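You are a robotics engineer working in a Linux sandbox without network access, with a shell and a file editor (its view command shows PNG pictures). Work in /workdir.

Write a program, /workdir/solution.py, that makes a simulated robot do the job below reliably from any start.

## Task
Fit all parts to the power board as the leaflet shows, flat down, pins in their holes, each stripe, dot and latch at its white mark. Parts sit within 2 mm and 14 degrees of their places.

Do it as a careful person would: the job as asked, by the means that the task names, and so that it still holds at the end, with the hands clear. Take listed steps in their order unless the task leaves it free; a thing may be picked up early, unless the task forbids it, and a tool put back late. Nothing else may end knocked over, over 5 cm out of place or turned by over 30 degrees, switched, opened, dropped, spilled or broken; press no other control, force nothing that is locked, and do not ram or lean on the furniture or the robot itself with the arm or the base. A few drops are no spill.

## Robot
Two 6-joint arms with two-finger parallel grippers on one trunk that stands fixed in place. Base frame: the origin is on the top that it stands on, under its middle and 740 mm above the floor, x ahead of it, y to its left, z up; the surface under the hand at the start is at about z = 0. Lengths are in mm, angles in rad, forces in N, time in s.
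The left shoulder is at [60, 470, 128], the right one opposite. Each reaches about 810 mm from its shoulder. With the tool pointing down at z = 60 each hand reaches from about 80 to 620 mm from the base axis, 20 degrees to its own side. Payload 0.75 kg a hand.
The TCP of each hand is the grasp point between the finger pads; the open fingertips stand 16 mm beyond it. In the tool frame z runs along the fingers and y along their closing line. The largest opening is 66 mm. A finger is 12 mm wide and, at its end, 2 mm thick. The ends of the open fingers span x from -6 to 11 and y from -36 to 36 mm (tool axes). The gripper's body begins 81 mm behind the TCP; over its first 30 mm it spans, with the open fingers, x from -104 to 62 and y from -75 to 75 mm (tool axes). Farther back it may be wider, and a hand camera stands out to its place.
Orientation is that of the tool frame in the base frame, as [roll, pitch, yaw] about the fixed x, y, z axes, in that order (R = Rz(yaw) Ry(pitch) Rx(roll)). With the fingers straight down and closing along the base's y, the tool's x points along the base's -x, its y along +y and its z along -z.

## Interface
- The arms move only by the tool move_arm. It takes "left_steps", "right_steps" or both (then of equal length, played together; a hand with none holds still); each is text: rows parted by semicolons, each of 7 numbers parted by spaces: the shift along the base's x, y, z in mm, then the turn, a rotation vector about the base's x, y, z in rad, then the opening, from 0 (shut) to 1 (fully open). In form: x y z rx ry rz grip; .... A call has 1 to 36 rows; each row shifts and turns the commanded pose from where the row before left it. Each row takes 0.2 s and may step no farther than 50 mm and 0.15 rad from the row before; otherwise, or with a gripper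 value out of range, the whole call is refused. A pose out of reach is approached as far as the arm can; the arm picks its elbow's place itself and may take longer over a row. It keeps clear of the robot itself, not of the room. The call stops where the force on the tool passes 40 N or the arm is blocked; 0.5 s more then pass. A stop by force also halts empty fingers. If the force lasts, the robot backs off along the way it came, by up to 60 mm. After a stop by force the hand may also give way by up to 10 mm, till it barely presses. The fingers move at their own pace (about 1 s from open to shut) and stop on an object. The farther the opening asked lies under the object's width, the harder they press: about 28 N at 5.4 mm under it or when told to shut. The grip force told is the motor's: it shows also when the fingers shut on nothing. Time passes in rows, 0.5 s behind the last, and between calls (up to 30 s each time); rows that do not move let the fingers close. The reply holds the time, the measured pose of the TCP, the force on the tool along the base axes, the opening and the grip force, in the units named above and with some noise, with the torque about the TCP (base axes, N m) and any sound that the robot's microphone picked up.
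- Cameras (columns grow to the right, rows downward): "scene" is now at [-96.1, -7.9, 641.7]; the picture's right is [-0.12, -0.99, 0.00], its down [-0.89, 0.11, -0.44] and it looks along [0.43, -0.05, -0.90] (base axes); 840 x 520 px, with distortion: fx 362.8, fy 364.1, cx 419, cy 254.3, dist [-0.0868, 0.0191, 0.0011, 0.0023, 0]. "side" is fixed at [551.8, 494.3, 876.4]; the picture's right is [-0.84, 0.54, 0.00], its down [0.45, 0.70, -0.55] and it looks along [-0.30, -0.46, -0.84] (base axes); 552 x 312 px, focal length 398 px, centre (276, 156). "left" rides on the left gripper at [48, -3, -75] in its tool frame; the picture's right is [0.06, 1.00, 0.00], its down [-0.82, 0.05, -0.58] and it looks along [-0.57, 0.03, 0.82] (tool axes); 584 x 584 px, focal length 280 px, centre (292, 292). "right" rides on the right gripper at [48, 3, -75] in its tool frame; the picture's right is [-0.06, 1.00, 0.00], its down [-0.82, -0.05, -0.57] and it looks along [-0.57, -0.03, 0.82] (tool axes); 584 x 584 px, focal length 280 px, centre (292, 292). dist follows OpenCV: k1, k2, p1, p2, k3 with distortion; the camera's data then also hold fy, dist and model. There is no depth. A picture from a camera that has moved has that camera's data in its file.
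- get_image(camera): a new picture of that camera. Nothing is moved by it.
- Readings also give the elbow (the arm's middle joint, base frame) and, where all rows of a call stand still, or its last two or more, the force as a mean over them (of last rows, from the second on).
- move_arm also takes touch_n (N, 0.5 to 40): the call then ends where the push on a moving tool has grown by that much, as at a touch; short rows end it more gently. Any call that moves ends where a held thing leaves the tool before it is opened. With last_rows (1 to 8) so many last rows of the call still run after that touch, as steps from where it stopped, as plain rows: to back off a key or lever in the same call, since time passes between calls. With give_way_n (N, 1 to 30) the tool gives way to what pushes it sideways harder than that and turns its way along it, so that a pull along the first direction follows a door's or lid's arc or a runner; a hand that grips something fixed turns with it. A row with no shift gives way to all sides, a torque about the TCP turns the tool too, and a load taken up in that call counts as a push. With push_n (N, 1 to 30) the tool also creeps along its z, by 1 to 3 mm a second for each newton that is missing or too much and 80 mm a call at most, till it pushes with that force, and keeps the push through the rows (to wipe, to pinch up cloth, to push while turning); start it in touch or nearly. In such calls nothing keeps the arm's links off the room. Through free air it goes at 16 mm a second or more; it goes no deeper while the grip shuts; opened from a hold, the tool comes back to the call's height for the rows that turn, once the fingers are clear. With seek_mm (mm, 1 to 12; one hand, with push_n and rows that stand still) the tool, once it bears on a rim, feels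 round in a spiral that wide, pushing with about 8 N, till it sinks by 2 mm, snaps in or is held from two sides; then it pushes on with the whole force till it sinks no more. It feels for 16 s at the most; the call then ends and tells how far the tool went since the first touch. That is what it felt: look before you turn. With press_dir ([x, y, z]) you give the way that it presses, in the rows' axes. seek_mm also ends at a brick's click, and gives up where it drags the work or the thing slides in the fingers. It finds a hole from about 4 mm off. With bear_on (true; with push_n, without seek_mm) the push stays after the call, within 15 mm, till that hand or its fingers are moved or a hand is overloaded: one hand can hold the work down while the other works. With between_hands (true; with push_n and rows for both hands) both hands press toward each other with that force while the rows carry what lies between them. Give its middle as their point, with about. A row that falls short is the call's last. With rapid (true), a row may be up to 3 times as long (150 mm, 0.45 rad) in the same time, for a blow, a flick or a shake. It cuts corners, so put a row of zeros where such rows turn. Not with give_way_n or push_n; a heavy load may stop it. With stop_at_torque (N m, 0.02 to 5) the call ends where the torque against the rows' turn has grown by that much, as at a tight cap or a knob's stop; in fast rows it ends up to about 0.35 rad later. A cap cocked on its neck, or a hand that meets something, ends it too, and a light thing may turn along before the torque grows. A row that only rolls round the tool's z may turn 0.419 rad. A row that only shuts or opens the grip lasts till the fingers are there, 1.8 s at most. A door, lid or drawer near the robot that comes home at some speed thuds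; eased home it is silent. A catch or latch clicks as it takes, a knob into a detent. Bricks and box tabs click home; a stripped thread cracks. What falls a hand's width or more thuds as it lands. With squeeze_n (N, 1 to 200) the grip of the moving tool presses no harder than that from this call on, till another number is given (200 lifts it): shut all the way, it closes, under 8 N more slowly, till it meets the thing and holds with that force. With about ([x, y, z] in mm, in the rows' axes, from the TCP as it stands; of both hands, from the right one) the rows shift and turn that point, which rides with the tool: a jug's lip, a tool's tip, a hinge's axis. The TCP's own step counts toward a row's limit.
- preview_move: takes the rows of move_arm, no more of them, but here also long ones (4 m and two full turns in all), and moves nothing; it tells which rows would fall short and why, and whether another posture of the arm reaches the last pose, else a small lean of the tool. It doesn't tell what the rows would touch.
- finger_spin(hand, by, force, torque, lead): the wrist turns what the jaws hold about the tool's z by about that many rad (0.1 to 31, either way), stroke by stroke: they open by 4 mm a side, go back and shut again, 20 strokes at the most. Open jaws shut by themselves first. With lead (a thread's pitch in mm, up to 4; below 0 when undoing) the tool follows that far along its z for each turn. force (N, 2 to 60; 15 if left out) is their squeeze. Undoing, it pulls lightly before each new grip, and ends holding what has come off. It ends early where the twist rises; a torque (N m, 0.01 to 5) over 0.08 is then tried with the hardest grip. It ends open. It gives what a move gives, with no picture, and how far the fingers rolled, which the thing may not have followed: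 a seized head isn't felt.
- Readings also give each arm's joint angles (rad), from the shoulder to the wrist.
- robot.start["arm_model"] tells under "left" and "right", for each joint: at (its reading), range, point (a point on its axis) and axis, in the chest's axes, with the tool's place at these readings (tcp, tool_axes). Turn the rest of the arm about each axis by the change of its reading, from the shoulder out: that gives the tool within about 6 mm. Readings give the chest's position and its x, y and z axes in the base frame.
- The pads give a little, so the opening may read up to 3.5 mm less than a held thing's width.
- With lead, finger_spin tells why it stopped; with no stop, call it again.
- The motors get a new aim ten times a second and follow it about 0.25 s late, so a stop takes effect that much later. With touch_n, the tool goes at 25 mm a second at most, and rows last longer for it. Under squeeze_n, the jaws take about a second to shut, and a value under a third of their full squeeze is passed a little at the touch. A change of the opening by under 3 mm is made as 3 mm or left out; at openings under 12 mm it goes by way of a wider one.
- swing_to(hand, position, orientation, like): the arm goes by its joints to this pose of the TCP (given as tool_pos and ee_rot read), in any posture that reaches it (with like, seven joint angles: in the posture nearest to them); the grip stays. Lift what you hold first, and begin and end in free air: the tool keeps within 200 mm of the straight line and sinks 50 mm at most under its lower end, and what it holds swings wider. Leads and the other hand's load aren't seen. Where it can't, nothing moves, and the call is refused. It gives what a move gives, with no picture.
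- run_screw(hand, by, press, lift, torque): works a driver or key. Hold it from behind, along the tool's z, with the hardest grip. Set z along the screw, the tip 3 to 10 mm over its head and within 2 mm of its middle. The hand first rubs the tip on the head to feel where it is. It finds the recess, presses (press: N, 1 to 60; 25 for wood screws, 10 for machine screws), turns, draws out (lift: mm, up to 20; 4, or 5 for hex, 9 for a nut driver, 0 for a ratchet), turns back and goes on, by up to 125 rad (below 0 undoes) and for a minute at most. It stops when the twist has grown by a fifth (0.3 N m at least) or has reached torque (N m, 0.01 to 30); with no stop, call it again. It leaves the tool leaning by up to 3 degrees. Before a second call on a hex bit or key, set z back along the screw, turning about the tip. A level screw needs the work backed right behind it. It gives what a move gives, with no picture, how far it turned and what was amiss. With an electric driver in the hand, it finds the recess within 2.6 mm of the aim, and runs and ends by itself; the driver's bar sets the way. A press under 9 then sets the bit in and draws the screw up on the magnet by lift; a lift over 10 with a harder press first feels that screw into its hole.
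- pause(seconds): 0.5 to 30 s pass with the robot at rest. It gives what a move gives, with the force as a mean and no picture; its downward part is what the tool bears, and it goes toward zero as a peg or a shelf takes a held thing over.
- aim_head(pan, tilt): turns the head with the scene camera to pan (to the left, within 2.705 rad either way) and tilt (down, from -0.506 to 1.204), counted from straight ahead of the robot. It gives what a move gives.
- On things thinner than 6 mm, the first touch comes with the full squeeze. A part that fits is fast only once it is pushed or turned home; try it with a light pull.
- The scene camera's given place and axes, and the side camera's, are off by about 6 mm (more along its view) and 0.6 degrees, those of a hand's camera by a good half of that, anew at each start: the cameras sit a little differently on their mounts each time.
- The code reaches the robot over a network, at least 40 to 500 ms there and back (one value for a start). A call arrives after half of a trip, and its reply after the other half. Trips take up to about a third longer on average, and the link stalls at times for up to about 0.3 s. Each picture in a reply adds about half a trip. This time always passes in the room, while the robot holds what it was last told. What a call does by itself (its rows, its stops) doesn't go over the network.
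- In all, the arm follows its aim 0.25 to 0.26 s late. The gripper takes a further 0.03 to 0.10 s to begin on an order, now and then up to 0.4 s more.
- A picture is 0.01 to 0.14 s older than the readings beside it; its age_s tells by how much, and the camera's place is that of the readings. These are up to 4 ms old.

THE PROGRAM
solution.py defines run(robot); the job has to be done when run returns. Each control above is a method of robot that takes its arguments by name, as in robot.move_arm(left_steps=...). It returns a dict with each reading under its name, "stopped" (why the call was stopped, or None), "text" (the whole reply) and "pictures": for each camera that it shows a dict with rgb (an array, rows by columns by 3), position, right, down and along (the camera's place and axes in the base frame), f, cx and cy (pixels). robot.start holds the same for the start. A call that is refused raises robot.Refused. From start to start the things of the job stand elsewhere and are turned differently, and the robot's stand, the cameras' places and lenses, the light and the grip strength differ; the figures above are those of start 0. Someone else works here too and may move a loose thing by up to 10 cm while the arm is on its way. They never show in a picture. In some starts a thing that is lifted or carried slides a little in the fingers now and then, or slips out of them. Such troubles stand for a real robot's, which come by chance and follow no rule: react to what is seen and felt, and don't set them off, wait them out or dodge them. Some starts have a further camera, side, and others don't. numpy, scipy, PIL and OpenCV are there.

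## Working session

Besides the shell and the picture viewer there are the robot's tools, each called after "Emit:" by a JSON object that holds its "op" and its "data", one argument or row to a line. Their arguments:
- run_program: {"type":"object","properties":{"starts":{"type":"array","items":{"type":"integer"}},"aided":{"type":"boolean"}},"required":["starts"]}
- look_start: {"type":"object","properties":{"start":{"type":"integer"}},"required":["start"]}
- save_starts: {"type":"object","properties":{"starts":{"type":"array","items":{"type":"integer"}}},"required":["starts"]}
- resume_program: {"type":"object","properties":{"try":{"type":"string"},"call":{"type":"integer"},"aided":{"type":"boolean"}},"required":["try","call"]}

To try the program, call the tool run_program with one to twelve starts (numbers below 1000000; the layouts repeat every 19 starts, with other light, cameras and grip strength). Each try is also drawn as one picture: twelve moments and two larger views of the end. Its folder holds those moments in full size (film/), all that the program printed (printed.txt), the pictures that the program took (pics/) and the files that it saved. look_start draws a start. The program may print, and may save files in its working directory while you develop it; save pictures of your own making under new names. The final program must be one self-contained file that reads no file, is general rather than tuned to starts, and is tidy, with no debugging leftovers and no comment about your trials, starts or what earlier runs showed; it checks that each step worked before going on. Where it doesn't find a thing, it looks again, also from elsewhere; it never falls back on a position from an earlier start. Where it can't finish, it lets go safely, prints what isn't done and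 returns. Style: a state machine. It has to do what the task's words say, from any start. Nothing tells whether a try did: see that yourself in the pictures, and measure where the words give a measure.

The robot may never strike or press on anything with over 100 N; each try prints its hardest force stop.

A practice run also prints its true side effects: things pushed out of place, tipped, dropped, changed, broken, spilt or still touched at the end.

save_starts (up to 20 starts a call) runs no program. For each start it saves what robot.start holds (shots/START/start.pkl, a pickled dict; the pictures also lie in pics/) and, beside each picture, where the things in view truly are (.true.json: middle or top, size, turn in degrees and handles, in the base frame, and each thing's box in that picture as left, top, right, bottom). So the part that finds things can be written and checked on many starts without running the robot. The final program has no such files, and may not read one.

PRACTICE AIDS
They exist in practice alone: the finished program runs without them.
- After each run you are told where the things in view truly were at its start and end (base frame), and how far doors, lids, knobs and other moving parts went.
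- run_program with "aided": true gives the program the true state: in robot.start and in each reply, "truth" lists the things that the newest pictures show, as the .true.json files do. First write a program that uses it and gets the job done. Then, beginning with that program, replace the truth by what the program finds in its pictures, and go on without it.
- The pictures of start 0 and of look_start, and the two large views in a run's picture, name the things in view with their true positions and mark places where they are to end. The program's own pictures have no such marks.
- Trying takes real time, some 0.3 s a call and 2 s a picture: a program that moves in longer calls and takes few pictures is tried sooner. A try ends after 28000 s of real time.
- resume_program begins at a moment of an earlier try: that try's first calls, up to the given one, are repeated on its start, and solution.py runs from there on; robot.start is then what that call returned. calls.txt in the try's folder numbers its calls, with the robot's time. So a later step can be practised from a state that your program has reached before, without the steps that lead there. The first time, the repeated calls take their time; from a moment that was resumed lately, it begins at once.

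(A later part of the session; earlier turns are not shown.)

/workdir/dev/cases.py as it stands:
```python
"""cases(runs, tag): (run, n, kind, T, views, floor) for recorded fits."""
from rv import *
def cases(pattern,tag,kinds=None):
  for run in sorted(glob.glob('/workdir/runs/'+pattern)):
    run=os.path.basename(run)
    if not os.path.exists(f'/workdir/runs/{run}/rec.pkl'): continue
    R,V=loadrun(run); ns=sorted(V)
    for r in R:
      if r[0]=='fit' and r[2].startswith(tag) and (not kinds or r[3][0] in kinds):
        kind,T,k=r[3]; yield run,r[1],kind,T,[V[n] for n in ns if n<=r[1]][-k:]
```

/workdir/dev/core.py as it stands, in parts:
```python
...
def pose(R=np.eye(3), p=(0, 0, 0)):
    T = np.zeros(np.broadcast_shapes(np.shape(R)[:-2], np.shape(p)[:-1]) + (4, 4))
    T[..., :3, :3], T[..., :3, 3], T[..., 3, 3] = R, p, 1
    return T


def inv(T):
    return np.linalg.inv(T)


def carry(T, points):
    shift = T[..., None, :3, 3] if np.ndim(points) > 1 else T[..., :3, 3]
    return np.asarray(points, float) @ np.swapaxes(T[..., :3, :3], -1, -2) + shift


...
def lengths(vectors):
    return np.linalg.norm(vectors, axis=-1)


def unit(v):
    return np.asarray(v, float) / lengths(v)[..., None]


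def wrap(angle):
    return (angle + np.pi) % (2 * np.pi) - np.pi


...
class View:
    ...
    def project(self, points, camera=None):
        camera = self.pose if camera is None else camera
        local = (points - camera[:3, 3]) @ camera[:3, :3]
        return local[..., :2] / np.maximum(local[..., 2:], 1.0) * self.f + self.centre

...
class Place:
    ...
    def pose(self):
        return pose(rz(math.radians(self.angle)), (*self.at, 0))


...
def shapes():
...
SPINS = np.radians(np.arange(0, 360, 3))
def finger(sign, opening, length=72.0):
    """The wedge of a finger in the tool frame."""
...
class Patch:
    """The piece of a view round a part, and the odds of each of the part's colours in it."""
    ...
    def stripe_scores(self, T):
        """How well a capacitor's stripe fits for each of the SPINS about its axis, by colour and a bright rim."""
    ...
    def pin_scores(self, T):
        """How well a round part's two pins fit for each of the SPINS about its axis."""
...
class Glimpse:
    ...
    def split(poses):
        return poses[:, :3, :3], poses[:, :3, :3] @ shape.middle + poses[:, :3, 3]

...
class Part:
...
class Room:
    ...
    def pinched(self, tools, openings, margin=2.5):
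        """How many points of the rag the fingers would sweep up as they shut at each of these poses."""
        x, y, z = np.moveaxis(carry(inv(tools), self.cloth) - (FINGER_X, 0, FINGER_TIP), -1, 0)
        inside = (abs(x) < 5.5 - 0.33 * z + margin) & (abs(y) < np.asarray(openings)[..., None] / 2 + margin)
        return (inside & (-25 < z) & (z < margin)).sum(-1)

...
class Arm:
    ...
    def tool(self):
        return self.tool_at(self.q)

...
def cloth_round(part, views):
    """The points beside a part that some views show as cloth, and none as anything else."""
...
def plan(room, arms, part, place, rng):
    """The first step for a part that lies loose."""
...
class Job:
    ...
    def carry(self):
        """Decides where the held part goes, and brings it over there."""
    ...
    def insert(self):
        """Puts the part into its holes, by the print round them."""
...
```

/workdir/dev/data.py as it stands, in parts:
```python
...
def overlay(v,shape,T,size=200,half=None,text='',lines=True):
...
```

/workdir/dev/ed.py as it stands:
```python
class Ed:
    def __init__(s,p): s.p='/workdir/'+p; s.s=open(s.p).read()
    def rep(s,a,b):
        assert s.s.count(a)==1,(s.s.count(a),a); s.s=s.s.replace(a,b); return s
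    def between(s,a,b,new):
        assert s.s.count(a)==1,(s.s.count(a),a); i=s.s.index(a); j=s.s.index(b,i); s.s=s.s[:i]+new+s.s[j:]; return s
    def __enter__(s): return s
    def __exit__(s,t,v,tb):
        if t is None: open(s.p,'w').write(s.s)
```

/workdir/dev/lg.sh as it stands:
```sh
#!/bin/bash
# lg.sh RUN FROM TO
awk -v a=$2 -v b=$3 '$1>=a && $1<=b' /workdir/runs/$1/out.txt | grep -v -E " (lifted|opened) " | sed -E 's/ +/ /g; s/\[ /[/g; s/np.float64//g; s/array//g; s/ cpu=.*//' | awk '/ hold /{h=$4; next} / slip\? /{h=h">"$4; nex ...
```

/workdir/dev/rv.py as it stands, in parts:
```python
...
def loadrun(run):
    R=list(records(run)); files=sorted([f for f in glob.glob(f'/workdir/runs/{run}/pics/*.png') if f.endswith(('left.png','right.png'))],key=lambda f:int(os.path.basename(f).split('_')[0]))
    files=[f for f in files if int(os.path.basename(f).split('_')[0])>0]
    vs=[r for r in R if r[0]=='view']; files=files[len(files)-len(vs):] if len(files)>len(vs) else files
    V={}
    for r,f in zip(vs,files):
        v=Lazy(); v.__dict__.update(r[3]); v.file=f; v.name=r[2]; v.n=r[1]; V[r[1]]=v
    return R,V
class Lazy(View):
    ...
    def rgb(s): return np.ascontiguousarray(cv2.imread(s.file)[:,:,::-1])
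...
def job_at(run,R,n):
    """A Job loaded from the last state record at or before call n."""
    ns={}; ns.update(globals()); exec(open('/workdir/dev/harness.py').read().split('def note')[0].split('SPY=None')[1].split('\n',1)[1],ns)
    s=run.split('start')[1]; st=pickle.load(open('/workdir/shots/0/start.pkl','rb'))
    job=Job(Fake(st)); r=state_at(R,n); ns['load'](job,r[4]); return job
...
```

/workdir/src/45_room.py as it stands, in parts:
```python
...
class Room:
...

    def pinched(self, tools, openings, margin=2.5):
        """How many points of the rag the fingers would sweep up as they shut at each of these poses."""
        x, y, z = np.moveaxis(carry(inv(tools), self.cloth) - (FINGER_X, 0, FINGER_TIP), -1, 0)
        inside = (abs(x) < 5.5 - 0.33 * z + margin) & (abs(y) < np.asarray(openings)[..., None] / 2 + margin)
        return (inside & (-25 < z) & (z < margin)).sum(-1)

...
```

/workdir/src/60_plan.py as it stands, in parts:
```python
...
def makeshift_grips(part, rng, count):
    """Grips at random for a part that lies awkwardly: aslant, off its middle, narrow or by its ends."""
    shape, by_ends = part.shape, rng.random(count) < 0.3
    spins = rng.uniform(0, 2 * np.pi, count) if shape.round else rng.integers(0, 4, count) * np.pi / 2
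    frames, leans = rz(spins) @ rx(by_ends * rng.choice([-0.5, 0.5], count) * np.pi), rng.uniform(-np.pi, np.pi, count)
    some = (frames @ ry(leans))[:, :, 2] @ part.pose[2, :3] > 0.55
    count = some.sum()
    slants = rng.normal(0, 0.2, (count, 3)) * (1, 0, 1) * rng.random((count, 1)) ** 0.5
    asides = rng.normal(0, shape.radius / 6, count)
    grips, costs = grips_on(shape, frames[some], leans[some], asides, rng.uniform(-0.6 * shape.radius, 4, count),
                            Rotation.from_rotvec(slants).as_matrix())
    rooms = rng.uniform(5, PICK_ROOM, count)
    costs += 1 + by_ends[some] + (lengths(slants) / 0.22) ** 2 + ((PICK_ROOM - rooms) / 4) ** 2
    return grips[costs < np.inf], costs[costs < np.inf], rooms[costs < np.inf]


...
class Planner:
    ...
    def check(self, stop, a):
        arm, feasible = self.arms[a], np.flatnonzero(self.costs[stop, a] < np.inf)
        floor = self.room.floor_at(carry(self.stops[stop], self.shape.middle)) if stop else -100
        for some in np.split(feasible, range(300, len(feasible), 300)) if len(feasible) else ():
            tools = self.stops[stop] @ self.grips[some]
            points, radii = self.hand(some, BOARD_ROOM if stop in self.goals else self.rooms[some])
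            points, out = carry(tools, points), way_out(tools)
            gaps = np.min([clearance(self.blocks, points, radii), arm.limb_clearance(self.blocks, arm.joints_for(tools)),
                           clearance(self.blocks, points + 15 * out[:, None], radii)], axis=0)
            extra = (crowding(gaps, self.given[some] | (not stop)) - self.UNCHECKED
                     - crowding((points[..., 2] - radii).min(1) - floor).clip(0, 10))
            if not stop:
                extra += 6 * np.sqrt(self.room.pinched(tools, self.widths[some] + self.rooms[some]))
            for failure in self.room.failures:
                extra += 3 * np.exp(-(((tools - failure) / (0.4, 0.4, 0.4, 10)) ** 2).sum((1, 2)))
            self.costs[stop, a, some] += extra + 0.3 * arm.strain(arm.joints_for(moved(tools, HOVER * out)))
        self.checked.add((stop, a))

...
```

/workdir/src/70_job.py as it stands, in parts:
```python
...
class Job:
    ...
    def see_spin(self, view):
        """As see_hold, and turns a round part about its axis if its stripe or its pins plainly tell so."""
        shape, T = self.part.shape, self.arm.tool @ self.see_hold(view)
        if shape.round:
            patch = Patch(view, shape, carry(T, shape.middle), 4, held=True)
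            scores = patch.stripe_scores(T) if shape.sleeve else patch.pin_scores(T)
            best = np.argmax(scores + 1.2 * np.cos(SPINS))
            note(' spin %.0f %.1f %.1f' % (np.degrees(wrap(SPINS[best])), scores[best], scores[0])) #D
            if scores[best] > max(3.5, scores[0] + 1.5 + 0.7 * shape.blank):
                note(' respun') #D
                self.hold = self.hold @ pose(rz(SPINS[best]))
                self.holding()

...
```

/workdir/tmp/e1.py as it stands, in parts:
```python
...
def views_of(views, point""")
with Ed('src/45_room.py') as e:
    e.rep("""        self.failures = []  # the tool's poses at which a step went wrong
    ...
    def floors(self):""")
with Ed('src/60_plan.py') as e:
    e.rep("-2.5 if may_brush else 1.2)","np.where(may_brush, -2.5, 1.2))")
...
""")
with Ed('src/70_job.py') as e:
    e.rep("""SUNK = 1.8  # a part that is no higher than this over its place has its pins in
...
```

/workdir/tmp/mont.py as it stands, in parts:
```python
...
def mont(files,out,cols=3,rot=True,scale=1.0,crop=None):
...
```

```bash
cd /workdir/dev; export PYTHONPATH=.:$PYTHONPATH; cat > ../tmp/h8.py <<'E'
from cases import *
import multiprocessing as mp, time
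def one(run):
  out=[]
  for run,n,kind,T,vs in cases(run,'examined'):
    c=cloth_round(Part(shapes()[kind],T),vs)
    if len(c): out.append((run,n,kind,T[:3,3].round(),len(c),round(lengths(c-carry(T,shapes()[kind].middle)).min())))
  return out
if __name__=='__main__':
  runs=[os.path.basename(r) for r in sorted(glob.glob('/workdir/runs/026_*')+glob.glob('/workdir/runs/025_start4[03]'))]
  with mp.Pool(6) as P:
    for r in sum(P.map(one,runs),[]): print(*r)
E
timeout 550 python3 ../tmp/h8.py; cat > ../tmp/h9.py <<'E'
from cases import *
import time
ims=[]
for run,n0 in (('026_start50',1239),('026_start51',1443),('025_start43',1525),('025_start40',1014),('025_start40',1204)):
  R,V=loadrun(run)
  try: job=job_at(run,R,n0)
  except Exception as e: print(run,e); continue
  vs=[V[n] for n in sorted(V) if n<=n0][-3:]; p=job.part; job.arm=None
  for use in (0,1):
    job.room.cloth=cloth_round(p,vs) if use else np.zeros((0,3)); t=time.time()
    st=plan(job.room,job.arms,p,job.place,job.rng); job.room.cloth=cloth_round(p,vs); tool=p.pose@st.grip
    print(run,n0,use,'cost %.1f'%st.cost,'pinched',job.room.pinched(tool,st.opening),job.room.pinched(tool,st.opening,6),'t %.0f'%(time.time()-t))
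  for v in vs[:2]:
    c=v.project(p.middle); s=4.; im=cv2.warpAffine(v.rgb[:,:,::-1],np.array([[s*.6,0,150-s*.6*c[0]],[0,s*.6,150-s*.6*c[1]]]),(300,300))
    px=lambda P:((v.project(P)-c)*s*.6+150).astype(int)
    for q in px(job.room.cloth): cv2.circle(im,tuple(map(int,q)),0,(255,255,0))
    for sg in(-1,1):
      f=finger(sg,st.opening,20); cv2.polylines(im,[px(carry(tool,f.low)).astype(np.int32),px(carry(tool,f.high)).astype(np.int32)],True,(255,0,255))
    ims.append(im)
mont(ims,'/workdir/tmp/a.png',5,False)
E
timeout 550 python3 ../tmp/h9.py
```

```text
025_start40 1014 bulk capacitor [480. 345.  11.] 180 34
025_start40 1204 heat sink [454. 350.   9.] 725 17
025_start43 518 relay [371.  19.  28.] 29 36
025_start43 556 line choke [355. 293.  11.] 88 43
025_start43 1357 bulk capacitor [507. 273.  23.] 45 39
025_start43 1525 heat sink [449. 338.  10.] 1458 21
026_start50 1239 bulk capacitor [477. 304.  11.] 1098 13
026_start50 1267 bulk capacitor [318. 170.  32.] 1852 14
026_start50 1370 heat sink [402. 292.   9.] 1968 15
026_start50 1397 heat sink [308. 154.  31.] 2488 15
026_start50 1412 heat sink [314. 146.  27.] 2630 18
026_start50 1450 heat sink [441. 256.  14.] 447 33
026_start51 1176 bulk capacitor [373. 296.  12.] 427 34
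026_start51 1443 heat sink [444. 296.  10.] 887 24
026_start52 758 film capacitor [480. 288.  12.] 213 33
026_start53 482 line choke [343. 353.   8.] 773 28
026_start53 661 film capacitor [420. 350.  20.] 500 21
026_start53 1813 heat sink [385. 336.  21.] 56 40
026_start53 1825 heat sink [377. 383.   9.] 1104 23
026_start54 421 line choke [363. 294.   9.] 64 46
026_start55 1074 bulk capacitor [325. 350.  13.] 382 34
026_start56 1221 bulk capacitor [366. 340.  12.] 606 31
026_start56 1316 bulk capacitor [360.  30.  28.] 5 13
026_start58 1636 bulk capacitor [362. 295.  13.] 185 40
026_start60 1790 heat sink [313. 351.   9.] 278 36
026_start63 539 film capacitor [452. 295.   9.] 101 33
026_start63 1230 heat sink [351. 301.   8.] 17 48
026_start65 617 film capacitor [392. 294.  19.] 718 26
026_start65 1417 heat sink [352. 287.   8.] 538 31
026_start50 1239 0 cost 8.2 pinched 38 84 t 1
026_start50 1239 1 cost 11.2 pinched 0 13 t 1
026_start51 1443 0 cost 8.9 pinched 18 84 t 0
026_start51 1443 1 cost 11.3 pinched 0 0 t 1
025_start43 1525 0 cost 10.9 pinched 0 0 t 0
025_start43 1525 1 cost 10.9 pinched 0 0 t 0
025_start40 1014 0 cost 11.8 pinched 0 0 t 1
025_start40 1014 1 cost 12.0 pinched 0 0 t 1
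025_start40 1204 0 cost 8.9 pinched 0 0 t 0
025_start40 1204 1 cost 8.9 pinched 0 0 t 0
```

View /workdir/tmp/a.png

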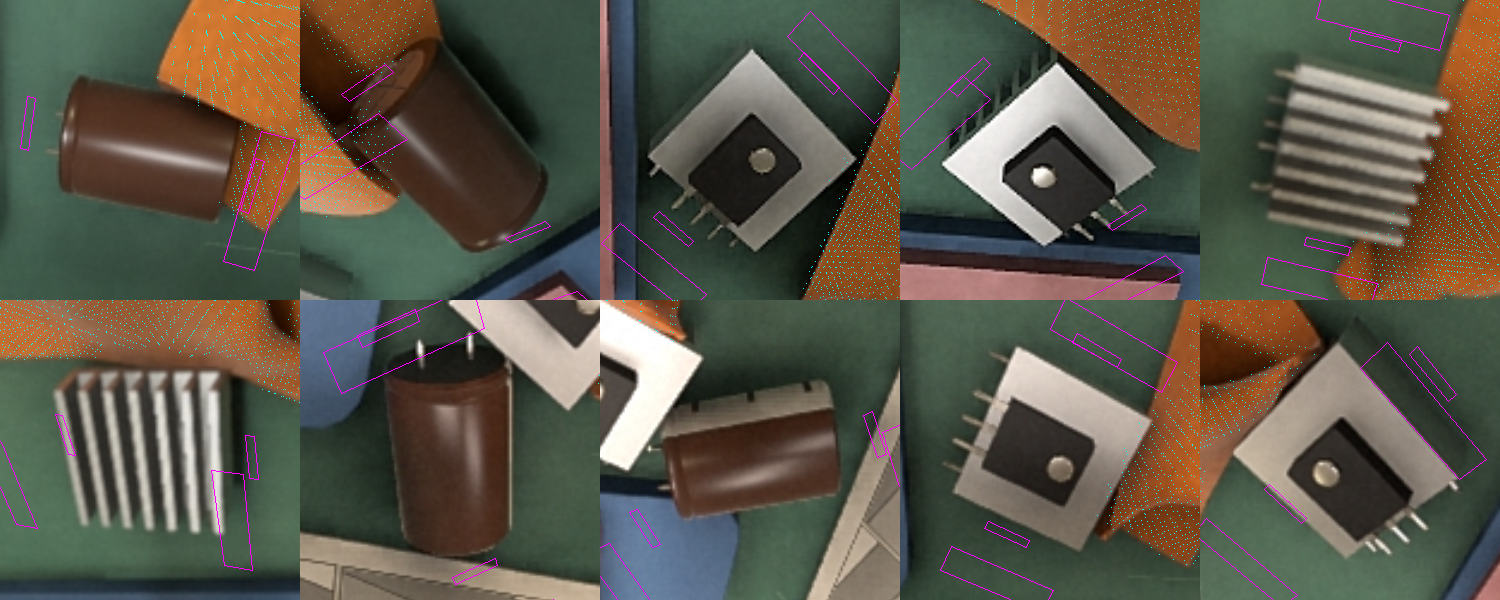

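```bash
cd /workdir/dev; export PYTHONPATH=.:$PYTHONPATH; for d in ../runs/025_* ../runs/026_*; do awk -v r=$(basename $d) '/ == /{pl=$4} / plan /{s=$0; gsub(/\[|\]/," ",s); n=split(s,w," "); z=w[n-2]; if (z>0.8||z<-0.8) {printf "%s %s %s cost %s: ", r,$1,pl,$5; f=1; next}} f&&/shut|SETBACK|carry cost|slip\?.*TAKEN/{ $1=""; printf "%s;", substr($0,1,40)} f&&/== (choose|recover)/{print ""; f=0}' $d/out.txt; done | cut -c1-200
cd /workdir; python3 - <<'E'
import sys; sys.path.insert(0,'dev')
from ed import Ed
with Ed('src/60_plan.py') as e:
    e.rep("extra += 6 * np.sqrt(","extra += 2 * np.sqrt(")
    e.rep("rng.normal(0, shape.radius / 6, count)","rng.normal(0, shape.radius / 4.5, count)")
    e.rep("costs += 1 + by_ends[some] +","costs += 1 + 3 * by_ends[some] +")
with Ed('src/45_room.py') as e:
    e.rep("margin=2.5","margin=2.0")
E
cd dev; python3 build.py; timeout 550 python3 ../tmp/h9.py
```

```text
025_start39 239 L2 cost 18.3:  shut 19.4 of 20.0 24.9; carry cost 16.2 rest -0 [ 249.8 -226.5 ;
025_start39 723 C2 cost 11.1:  shut 24.5 of 26.0 25.4; carry cost 8.9 rest 0 [ 260.2 -244.2 20;
025_start40 339 L2 cost 18.1:  shut 19.1 of 20.0 32.8; slip? q 1.5 [ 0.6 0.5 6.1 0.5 -2.7 -0.3; carry cost 15.9 rest 0 [312.2 185.9 20.;
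025_start40 1014 C1 cost 12.4:  shut 35.1 of 39.5 32.7; carry cost 7.7 rest 0 [385.5 231.6 26.3;
025_start42 336 L2 cost 18.2:  shut 19.4 of 20.0 23.0; carry cost 15.9 rest 0 [ 324.9 -211.6 2;
025_start42 826 C3 cost 16.7:  shut 22.9 of 26.0 23.2; carry cost 9.4 rest -0 [381.2 149.4 20.;
025_start42 1479 C5 cost 11.2:  shut 24.4 of 26.0 22.8; carry cost 8.9 rest 0 [ 302.4 -268.6 20;
025_start43 300 L2 cost 18.3:  shut 19.1 of 20.0 32.0; carry cost 16.1 rest 0 [ 250.7 -228.2 2;
025_start43 1264 C5 cost 9.8:  shut 24.1 of 26.0 32.2; carry cost 8.9 rest -0 [ 367.9 -210.7 2;
025_start44 346 L2 cost 18.4:  shut 19.2 of 20.0 33.2; carry cost 17.3 rest 0 [ 268.1 -226.3 2;
025_start44 544 CX1 cost 11.4:  shut 19.0 of 23.9 32.7; carry cost 8.6 rest 0 [264.2 174.8 19.4;
025_start45 513 CX1 cost 12.6:  shut 23.4 of 23.9 23.4; carry cost 10.2 rest 0 [265. 195. 26.9];
025_start45 931 C2 cost 11.8:  shut 24.8 of 26.0 24.2; carry cost 9.1 rest 0 [332.4 197.8 20.3;
025_start45 1040 C2 cost 11.3:  shut 24.4 of 26.0 24.4; carry cost 8.9 rest 0 [ 252. -224. 20.3;
025_start45 1135 C3 cost 13.2:  shut 20.5 of 26.0 24.0; slip? q 3.9 [ 1.7 1.6 -0.1 2.3 1. -3.8]; carry cost 8.9 rest 0 [ 284.2 -175.3 20;
025_start45 1273 C4 cost 11.3:  shut 24.4 of 26.0 23.6; carry cost 8.9 rest 0 [ 252. -223.9 20.;
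025_start45 1390 C5 cost 11.1:  shut 24.8 of 26.0 24.0; carry cost 9.1 rest -0 [ 271.5 -165.8 2;
025_start46 690 CX2 cost 12.4:  shut 23.1 of 23.9 26.2; carry cost 9.8 rest 0 [204.6 55.4 20.9];
025_start46 855 C2 cost 12.2:  shut 24.2 of 26.0 26.5; carry cost 9.0 rest -0 [ 276.8 -271.4 2;
025_start46 1033 C3 cost 11.4:  shut 24.3 of 26.0 26.1; slip? q 3.3 [ -3.5 0.3 1.2 -1.2 -13.1 3; carry cost 9.0 rest 0 [ 253.9 -232.2 20;
025_start46 1476 C4 cost 11.6:  shut 24.3 of 26.0 25.6; carry cost 9.2 rest 0 [ 254.1 -232.1 20;
025_start46 1599 C5 cost 19.7:  shut 22.8 of 26.0 26.4; carry cost 9.3 rest 0 [ 282.1 -272.6 20;
025_start46 1804 C5 cost 12.0:  shut 24.4 of 26.0 25.5; carry cost 9.5 rest 0 [343.4 134.2 20.3;
025_start47 284 CN3 cost 21.0:  shut 11.8 of 18.0 31.9; slip? q 3.7 [ 2.3 -2.1 2.5 -0.9 12.3 -1; carry cost 10.4 rest 0 [ 363.1 -214.1 2;
026_start50 324 L2 cost 18.6:  shut 15.5 of 19.8 33.3; carry cost 16.2 rest 0 [ 327.6 -269.9 2;
026_start50 883 C2 cost 13.8:  shut 19.8 of 25.0 33.4; slip? q 3.4 [ -0.3 -0.3 -2. -0.3 -19.8 ; carry cost 8.8 rest 0 [ 320.3 -283.6 20;
026_start50 977 C3 cost 13.2:  shut 24.1 of 25.0 32.9; carry cost 8.8 rest 0 [ 342.6 -223.1 20;
026_start50 1136 C5 cost 11.2:  shut 24.1 of 25.0 33.6; carry cost 9.1 rest 0 [ 329.6 -210.5 20;
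026_start51 301 L2 cost 18.7:  shut 19.4 of 19.8 30.8; slip? q 2.7 [-1.3 -0.2 -0.8 0.8 2. -1.6; carry cost 16.3 rest 0 [ 246. -291.3 20;
026_start52 417 L2 cost 18.4:  shut 19.4 of 19.8 24.7; carry cost 16.1 rest 0 [ 276.4 -280.5 2;
026_start52 758 CX2 cost 12.5:  shut 18.9 of 23.6 25.2; slip? q 3.6 [-0.6 -1.8 -1.4 -0.7 0.3 -0; carry cost 10.7 rest 0 [273. 236. 19.4];
026_start53 327 L2 cost 17.8:  shut 19.4 of 19.8 32.6; carry cost 16.0 rest 0 [ 312.8 -160.6 2;
026_start53 826 C2 cost 13.3:  shut 24.3 of 25.0 32.9; slip? q 3.6 [ 0.2 -0.3 1. -1.3 3.4 2.5]; carry cost 8.8 rest 0 [317. 185.7 20.3];
026_start53 1244 C5 cost 11.9:  shut 24.3 of 25.0 32.8; carry cost 8.7 rest 0 [ 189.9 -188. 20.;
026_start54 279 L2 cost 18.8:  shut 18.9 of 19.8 32.7; carry cost 16.3 rest 0 [384.1 139.5 20.;
026_start54 886 C4 cost 11.2:  shut 23.8 of 25.0 33.3; carry cost 9.1 rest 0 [ 242.5 -243.6 20;
026_start54 1012 C5 cost 11.2:  shut 24.2 of 25.0 33.0; carry cost 8.7 rest 0 [ 270.4 -246.4 20;
026_start54 1118 C1 cost 10.1:  shut 34.7 of 39.9 32.9; carry cost 7.7 rest -0 [310.7 169.7 26.;
026_start55 967 C5 cost 12.0:  SETBACK grasp no free way;
026_start55 974 C5 cost 12.2:  shut 19.9 of 25.0 33.1; slip? q 2.4 [ -4.1 1.4 -0.8 1. -18.6 -0; carry cost 8.8 rest -0 [ 289.5 -203.1 2;
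026_start55 1409 L2 cost 17.9:  shut 19.6 of 19.8 32.7; carry cost 15.7 rest 0 [292.3 224. 20.1;
026_start56 295 L2 cost 18.5:  shut 19.2 of 19.8 28.0; carry cost 15.8 rest -0 [220.6 235. 20.;
026_start56 787 C2 cost 12.2:  shut 24.1 of 25.0 27.8; carry cost 8.7 rest 0 [ 199.6 -174.7 20;
026_start56 975 C4 cost 11.3:  shut 20.1 of 25.0 28.3; carry cost 9.0 rest -0 [ 333. -173.1 20;
026_start57 341 CN3 cost 15.4:  shut 11.9 of 17.0 32.6; slip? q 2.7 [-2.2 0. 0.5 0.2 -3.2 -0.5]; carry cost 9.7 rest 0 [ 223.4 -196.6 23;
026_start57 435 L2 cost 18.9:  shut 15.1 of 19.8 33.1; carry cost 15.8 rest 0 [ 194. -181.5 20;
026_start57 951 C3 cost 11.2:  shut 24.2 of 25.0 32.9; slip? q 2.7 [ 0.4 0.1 -2.2 0.7 21.3 -0.; carry cost 10.0 rest 0 [ 309.8 -166.7 2;
026_start57 1111 C5 cost 11.9:  shut 24.0 of 25.0 32.8; carry cost 8.8 rest -0 [ 219.6 -196.5 2;
026_start58 1282 C2 cost 11.2:  shut 24.0 of 25.0 29.7; carry cost 8.8 rest -0 [ 277. -241.5 20;
026_start58 1377 C3 cost 19.7:  shut 24.6 of 25.0 29.5; carry cost 9.2 rest 0 [ 254.9 -244.9 20;
026_start58 1542 C5 cost 12.0:  shut 20.0 of 25.0 29.8; slip? q 2.7 [-1.5 -0.2 3.8 -0.2 -1.3 -0; carry cost 8.8 rest 0 [ 277. -247. 20.3;
026_start58 1928 D1 cost 11.8:  shut 35.3 of 36.3 29.5; carry cost 9.7 rest 0 [ 386.9 -238.7 22;
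026_start60 999 CX2 cost 11.6:  shut 18.7 of 23.6 33.1; slip? q 3.1 [ 0.6 -1.9 1.9 -0.9 3.8 -1.; carry cost 8.2 rest 0 [221. 227. 19.4];
026_start63 264 L2 cost 18.5:  SETBACK grasp it is not where it was;
026_start63 273 L2 cost 18.7:  shut 19.5 of 19.8 29.2; carry cost 16.3 rest -0 [ 268.3 -225.6 ;
026_start65 724 CX2 cost 12.4:  shut 18.9 of 23.6 32.6; carry cost 9.7 rest 0 [206.9 220. 26.9];
026_start65 896 C2 cost 11.5:  shut 20.0 of 25.0 33.1; slip? q 2.0 [ -2.1 0.3 1. -0.2 -11.6 0.; carry cost 8.8 rest -0 [ 235.4 -277.9 2;
026_start65 1018 C3 cost 11.3:  shut 23.9 of 25.0 32.7; carry cost 8.9 rest -0 [ 247.4 -279.6 2;
2580 lines
026_start50 1239 0 cost 8.2 pinched 26 84 t 1
026_start50 1239 1 cost 11.1 pinched 0 9 t 1
026_start51 1443 0 cost 8.9 pinched 15 84 t 0
026_start51 1443 1 cost 13.1 pinched 1 33 t 1
025_start43 1525 0 cost 10.9 pinched 0 0 t 0
025_start43 1525 1 cost 10.9 pinched 0 0 t 0
025_start40 1014 0 cost 11.9 pinched 0 0 t 1
025_start40 1014 1 cost 14.1 pinched 0 0 t 1
025_start40 1204 0 cost 8.9 pinched 0 0 t 0
025_start40 1204 1 cost 8.9 pinched 0 0 t 0
```

View /workdir/tmp/a.png

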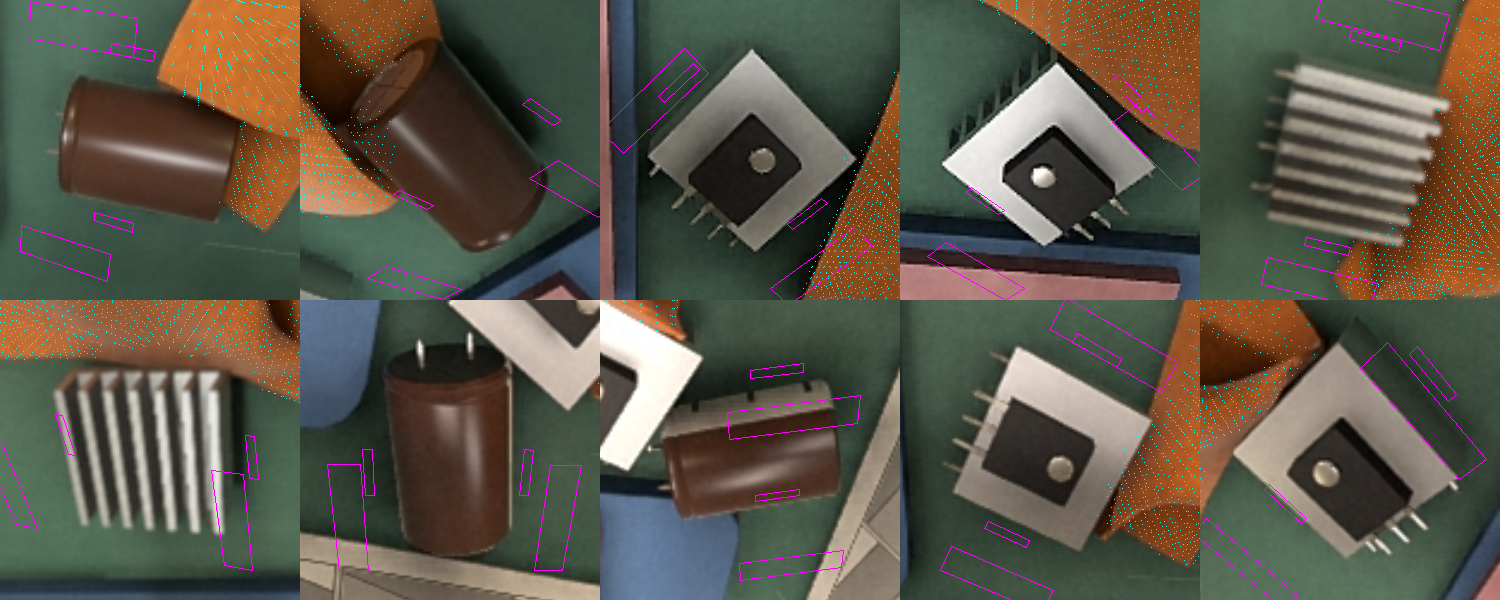

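```bash
cd /workdir; python3 - <<'E'
import sys; sys.path.insert(0,'dev')
from ed import Ed
with Ed('src/60_plan.py') as e:
    e.rep("shape.radius / 4.5, count)","shape.radius / 5, count)")
    e.rep("costs += 1 + 3 * by_ends[some] +","costs += 1 + by_ends[some] +")
E
cd dev; export PYTHONPATH=.:$PYTHONPATH; python3 build.py; cat > ../tmp/h10.py <<'E'
from cases import *
import multiprocessing as mp
def one(run):
  R,V=loadrun(run); ns=sorted(V); out=[]
  lines=[l.split() for l in open(f'/workdir/runs/{run}/out.txt')]
  st=[(int(l[0]),l[2]) for l in lines if len(l)>2 and l[1]=='==']
  S={(r[1],r[3]):r[4] for r in R if r[0]=='state'}
  for i,((a,s),(b,nxt)) in enumerate(zip(st,st[1:-2])):
    if s not in('lift','recover') or nxt!='carry': continue
    d=S[(b,'carry')]; shape=shapes()[d['parts'][d['part']]['shape']]
    if not shape.round: continue
    v=V[max(n for n in ns if n<=b)]; T=v.tool@d['hold']
    p=Patch(v,shape,carry(T,shape.middle),4,held=True)
    sc=p.stripe_scores(T) if shape.sleeve else p.pin_scores(T); best=np.argmax(sc+1.2*np.cos(SPINS))
    c,e=st[i+2][0],st[i+3][0]; fails=sum(1 for l in lines if l[1:3]==['trial','failed'] and c<int(l[0])<=e)
    out.append((run[-2:],b,s,shape.kind,st[i+2][1],fails,round(np.degrees(wrap(SPINS[best]))),round(sc[best],1),round(sc[best]-sc[0],1),'el %.2f'%unit(carry(inv(T),p.eye)-shape.middle)[2],sc[best]>max(3.5,sc[0]+1.5+.7*shape.blank)))
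  return out
if __name__=='__main__':
  runs=[os.path.basename(r) for r in sorted(glob.glob('/workdir/runs/026_*'))]
  with mp.Pool(6) as P: res=sum(P.map(one,runs),[])
  print(len(res))
  for r in res:
    if r[-1] or r[5]>=4 or r[8]>1.2: print(*r)
E
timeout 550 python3 ../tmp/h10.py
```

```text
2580 lines
220
51 339 lift drum choke stand 0 -42 3.8 2.4 el 0.25 True
52 960 lift small capacitor insert 6 99 0.1 3.0 el 0.91 False
52 1126 lift small capacitor insert 6 6 5.5 0.1 el 0.94 False
52 1195 recover small capacitor insert 4 3 5.3 0.0 el 0.94 False
52 1626 lift bulk capacitor stand 6 24 3.7 2.1 el 0.92 True
52 1695 recover bulk capacitor stand 6 24 4.3 2.5 el 0.92 True
52 1766 recover bulk capacitor recover 0 24 4.7 2.5 el 0.93 True
52 1769 recover bulk capacitor recover 0 24 4.9 2.7 el 0.93 True
52 1772 recover bulk capacitor recover 0 24 4.8 2.6 el 0.93 True
52 1775 recover bulk capacitor set_down 0 24 4.9 2.7 el 0.93 True
52 1837 lift bulk capacitor stand 6 18 5.6 1.8 el 0.99 True
52 1906 recover bulk capacitor stand 6 18 5.4 2.2 el 0.99 True
52 1979 recover bulk capacitor set_down 0 18 5.8 1.9 el 0.99 True
53 365 lift drum choke stand 0 18 3.5 2.3 el 0.33 True
53 897 lift small capacitor insert 5 -3 5.7 0.0 el 0.93 False
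54 290 lift drum choke set_down 0 30 5.6 4.1 el -0.06 True
55 756 lift small capacitor insert 6 -3 6.4 0.1 el 0.92 False
55 1505 lift drum choke stand 0 45 1.4 1.4 el 0.37 False
57 446 lift drum choke set_down 0 21 -0.3 1.5 el -0.01 False
57 1055 lift small capacitor stand 0 18 5.9 1.7 el 0.96 True
58 446 lift drum choke insert 6 0 0.0 0.0 el 0.88 False
58 515 recover drum choke insert 6 0 0.0 0.0 el 0.88 False
58 632 lift drum choke insert 6 0 0.0 0.0 el 0.89 False
58 701 recover drum choke insert 6 0 0.0 0.0 el 0.89 False
58 1676 lift bulk capacitor stand 6 -33 4.2 3.4 el 0.94 True
58 1745 recover bulk capacitor stand 6 -36 5.7 5.1 el 0.94 True
58 1814 recover bulk capacitor set_down 0 -33 5.2 3.6 el 0.91 True
60 367 lift drum choke stand 6 36 8.5 1.6 el 0.17 False
60 437 recover drum choke stand 6 42 6.3 3.0 el 0.17 True
60 508 recover drum choke set_down 0 -18 4.4 1.9 el 0.08 False
60 567 lift drum choke stand 6 -6 7.4 0.6 el 0.14 False
60 636 recover drum choke stand 6 33 0.4 2.1 el 0.13 False
60 705 recover drum choke set_down 0 18 0.6 2.4 el 0.13 False
63 284 lift drum choke set_down 0 27 6.4 1.9 el 0.04 False
65 372 lift drum choke set_down 0 15 9.1 4.2 el -0.65 True
```

```bash
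cd /workdir; python3 - <<'E'
import sys; sys.path.insert(0,'dev')
from ed import Ed
with Ed('src/70_job.py') as e:
    e.rep("""        if shape.round:
            patch = Patch(view""","""        if shape.sleeve or shape.round and self.misses:
            patch = Patch(view""")
E
cd dev; export PYTHONPATH=.:$PYTHONPATH; python3 build.py; bash lg.sh 026_start53 1525 1572 | cut -c1-130; echo ...;  bash lg.sh 026_start53 1680 1830 | grep -v -E "miss|trial f" | cut -c1-130; echo; bash lg.sh 026_start57 140 172 | cut -c1-130; echo; bash lg.sh 026_start58 88 122 | cut -c1-130;  cat > ../tmp/h5.py <<'E'
from cases import *
ims=[]
for s,lo,hi,step in ((53,1543,1560,1),(57,150,166,1),(58,100,116,1)):
  k=0
  for run,n,kind,T,vs in cases(f'026_start{s}',' hold'):
    if lo<=n<=hi and k<6: k+=1; ims+=[overlay(vs[0],shapes()[kind],T,250,shapes()[kind].radius+9,text=f'{run[-2:]} {n}',lines=k%2)]
mont(ims,'/workdir/tmp/a.png',6,False)
E
python3 ../tmp/h5.py
```

```text
2580 lines
1525 sight q 3.9 [-0.1 -0.3 -0. 0. 0.2 0.3]
1527 sight q 3.1 [-0.4 0.1 -0. 0. 0.1 0.1]
1529 arrived [-0.4 0.2 0.9] [-0. 0. 0.1] dz -0.9 [1.3 -1.6 3.3]
1530 sight q 2.8 [0. 0. -0. 0. 0. -0.1]
1531 shut 16.3 of 18.2 33.3
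draw_out 1532 draw 9.2 [-0.3 -0.8 -5.7] 16.3
lift carry 1534 carry cost 0.0 final [288.4 26.9 24. ]
insert 1536 miss [-1.6 -0.4 37.3 1.8 0.2 -0. ] [-5.5 11.3 -2.5] q -0.2 19
1538 miss [0.3 0.7 17.7 0.2 -0.2 0.1] [5.5 -10.4 0.6] q -0.0 17
1540 miss [1. -0.2 14.2 0. -0.5 0.1] [4.1 -8.4 1.1] q 0.1 17
1543 miss [-0. -1.7 9.4 -2.4 -1. 0.5] [3.5 -6.2 2.8] q 0.1 16
1545 miss [-0.1 -1.7 9.4 -2.5 -1.1 0.5] [2.1 -6.8 5.1] q 0.2 16
1547 miss [-0.1 -1.6 9.3 -2.4 -1.1 0.4] [3.1 -5.6 5.3] q 0.2 16
1549 miss [-0.7 -1. 3.2 -3.2 -1. 0.2] [3.7 -11.4 6.1] q 0.2 17
1549 trial failed
1551 miss [1.1 -0.9 43.1 -4.2 -1.6 0.1] [-0.7 0.7 -5. ] q -0.2 21
1553 miss [1.6 1.1 15.1 0.6 0.1 0.3] [-5.6 11. -2. ] q -0.1 15
1555 miss [0.3 -0.5 12. -0.3 -0.2 0.4] [1. -3.1 3.2] q -0.1 14
1558 miss [-0.8 1.6 7.5 0.3 -0.2 0.5] [-2.1 4.3 -0.7] q 0.0 17
1560 miss [-0.3 0.8 7.5 0. -0.3 0.4] [0.4 0.3 6.1] q 0.1 16
1562 miss [-0.4 0.7 7.5 -0. -0.3 0.4] [1.5 -0.8 3.3] q 0.1 16
1564 miss [-0.4 0.1 5.3 2.8 -0.2 0.4] [0.1 -1.9 3.5] q 0.1 15
1564 trial failed
1566 miss [1.9 -0.8 41.7 2. -0.4 0.3] [-1.3 0.4 -4.8] q -0.1 20
1568 miss [1.3 1.2 16.8 0.2 -0.1 0.1] [6.1 -10.9 -1. ] q -0.1 16
1570 miss [0.7 -1.3 14.6 -0.3 -0.3 0.4] [3.8 -7. 0.2] q -0.0 17
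...
1683 SETBACK insert the pins did not drop in
recover carry 1686 carry cost 4.2 rest 1 [382.4 302.7 14. ]
1763 SETBACK stand the pins did not drop in
recover carry 1765 carry cost inf final [288.7 26.7 24. ]
1771 down [0.7 -0.2 4.9 0.2 0.2 -0.3] [-1.3 -1.2 17.4]
choose resurvey 1804 station moved [0. 0. 0.]
survey 1806 slits [1.2 0.9] -0.01 0.48
1806 slits [0.3 -0.2] -0.38 0.42
choose examine Q1 1813 examined heat sink q -0.8 tilt 14 [381.2 331.8 36.8] moved [-2.4 26.4 2.3] 175
shun search 1819 found heat sink [('heat si', (4.1), ([377., 367., 15.]))]
choose examine Q1 1825 examined heat sink q 4.3 tilt 90 [376.3 367. 11.4] moved [-0.3 0. -3.8] 32
grasp 1825 plan left cost 6.1 rest 1 open 45.0 closing [-1. 0. 0.] tilt 52
1828 sight q 3.9 [0.1 -1.4 -0. 0.1 -0.1 -0.1]
1830 sight q 4.1 [-0. -0.5 -0. 0.1 -0. 0.1]

145 examined output connector q 4.4 tilt 91 [423.7 -331.6 7.4] moved [-0. -0.4 0.1] 4
grasp 145 plan right cost 6.4 rest 1 open 36.9 closing [-1. 0. 0.] tilt 41
147 sight q 3.7 [-0.1 1. 0. 0. -0. 0.1]
149 sight q 3.4 [-0. 0.2 -0. 0. -0. -0.1]
151 arrived [-0.3 1.2 0.1] [0.2 1. 0.3] dz -0.3 [-6.9 0.7 2.9]
152 sight q 2.4 [0.3 0.2 0. 0. -0. -0.1]
153 shut 25.6 of 25.9 33.0
draw_out 154 draw 8.0 [-1. 0.8 -5.1] 25.6
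lift carry 156 carry cost 5.6 rest 1 [387.7 -173.2 14. ]
stand 158 miss [-0.8 2. 37.8 0.7 0.7 0.2] [0.2 0.7 4.3] q 2.0 
160 miss [-0.4 -0.3 18.4 0.1 -0.2 -0.3] [0.7 1. 3.6] q 1.8 
162 miss [-1. 0.6 7.9 -0. -0.1 -0.3] [1.9 -0.1 3.5] q 1.4 
165 miss [-0.3 1.4 2.9 0.2 -0.6 0. ] [-1.6 -0.1 7.7] q 0.8 
167 miss [-0.1 1.4 3. -0. -0.9 0.4] [-1.1 2.9 7. ] q 0.6 
167 trial failed
169 miss [1. -1.3 33.2 0.1 -0.9 -0.3] [0.9 -1.1 -5.9] q 1.4 
171 miss [-0.1 -1.7 16.3 0.1 0.2 -0.1] [-0.3 1.6 2.6] q 1.8 

89 miss [-0.4 0.3 7.3 0. -0. 0.2] [0.3 1. 2.7] q 5.0 
92 miss [-0.5 1.3 7.8 0.3 0.1 0.2] [-1.7 2.6 0.9] q 5.0 
94 miss [-0.4 0.8 7.1 0.1 0. 0.2] [-0.1 -0.7 2.9] q 5.0 
96 miss [0.6 0.6 3.9 0. 0.1 0.2] [0.9 1.2 4.2] q 5.0 
98 miss [0.5 0.4 3.2 0.6 -0. 0.4] [-2.9 12.9 4.6] q 5.0 
98 trial failed
100 miss [-2.8 -1.2 30.9 0.7 0.3 0.2] [-0.2 1.2 -5. ] q 4.9 
102 miss [-1.6 -2.5 17.2 0.1 0. 0.1] [1.3 -2.4 3.6] q 5.0 
104 miss [-1. -0.4 7.4 0.2 0.1 0. ] [0.3 -2. 3.7] q 5.1 
107 miss [-0.7 1.3 7.5 0.5 0.1 0.1] [2.4 -4.6 2.1] q 5.0 
109 miss [0.3 0.7 6. 0.1 -0.1 0.1] [1.8 -3. 3.9] q 5.1 
111 miss [0.6 0.5 3.4 -0.1 -0.2 0. ] [0.7 -2. 5. ] q 5.0 
113 miss [0.5 0.9 3.6 0.4 -0.2 0.2] [-4. 8. 4.6] q 5.0 
113 trial failed
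115 miss [0.1 -1.2 31.7 0.4 0.1 0.3] [0.2 0.7 -5.7] q 4.9 
117 miss [-1.2 -0.7 17.2 -0.3 0.1 0. ] [0.2 -2.1 4.3] q 5.0 
119 miss [0.5 0.1 7.7 -0.4 -0. 0.2] [0.1 -2.6 3. ] q 5.0 
122 miss [0.7 1.7 3.4 -0.3 -0.2 0. ] [-0.9 0. 2.6] q 5.0 
```

View /workdir/tmp/a.png

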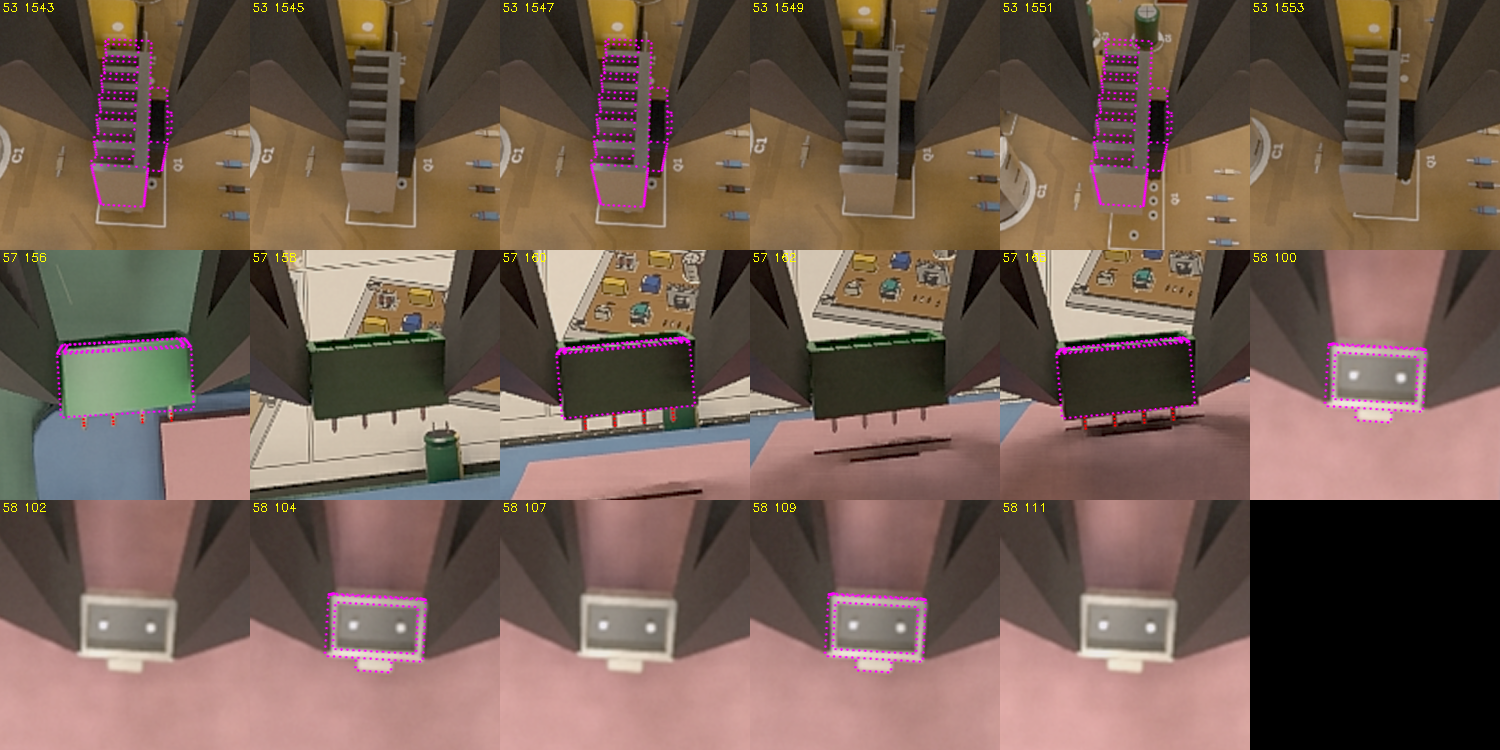

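```bash
cd /workdir; grep -E "^ *15(2[0-9]|3[0-8]) .*(hold|slip|examined|plan)" runs/026_start53/out.txt | cut -c1-140; grep -E "^ *1(5[6-9]|6[0-9]) .*(hold|slip)" runs/026_start57/out.txt | cut -c1-140; for d in runs/026_*; do awk -v r=${d: -2} '/ == /{st=$3; pl=$4} / hold q/{h=$4} /TAKEN/{gsub(/ +/," "); sub(/slip\? /,""); printf "%s %s %s h%s %s\n",r,pl,st,h,$0}' $d/out.txt; done | grep -E " (insert|stand|lift) " | awk '{if ($2 ~ /D1|Q1/) print}' | cut -c1-120
```

```text
1523 examined heat sink q 2.4 tilt 0 [383.1 305.9  29.6] moved [0.4 1.  0.7] 1
1523 plan left cost 0.0 final open 29.2 closing [0. 1. 0.] tilt 0
1534  hold q -0.3 [ 0.  -0.7 -0.  -0.1  0.  -0.4] open 16.3
1534   slip? q 0.5 [ 1.  -0.4  4.  -1.5  1.9 -0.6] 
1536  hold q -0.2 [-0.  -0.  -0.   0.1  1.5 -0. ] open 16.3
1538  hold q -0.0 [ 0.1 -0.   0.1  0.   1.6 -0.1] open 16.3
156  hold q 3.0 [ 0.2 -0.   0.2  0.1  0.8 -0. ] open 25.6
156   slip? q 3.5 [-0.8  0.3  2.4  1.   5.1 -2.2] TAKEN
158  hold q 2.0 [-0.3 -0.1 -0.2 -0.1  0.1  0.1] open 25.6
160  hold q 1.8 [-0.3 -0.1 -0.2 -0.2  0.   0.1] open 25.6
162  hold q 1.4 [-0.3  0.  -0.2 -0.1  0.1  0.1] open 25.7
165  hold q 0.8 [-0.3 -0.  -0.2 -0.1  0.1  0.2] open 25.7
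167  hold q 0.6 [-0.3 -0.  -0.2 -0.1 -0.   0.1] open 25.7
169  hold q 1.4 [-0.3 -0.  -0.2 -0.1 -0.   0.1] open 25.7
50 Q1 stand h1.7 1426 q 4.3 [-6. 0.1 6.8 -0.3 -0.7 -0.5] TAKEN
53 D1 lift h1.9 1394 q 2.3 [ 2.3 -0.2 -1.1 -1. 10.3 0.4] TAKEN
65 Q1 lift h1.8 1486 q 2.2 [-0.2 0.2 0.7 1.7 0.4 0.2] TAKEN
```

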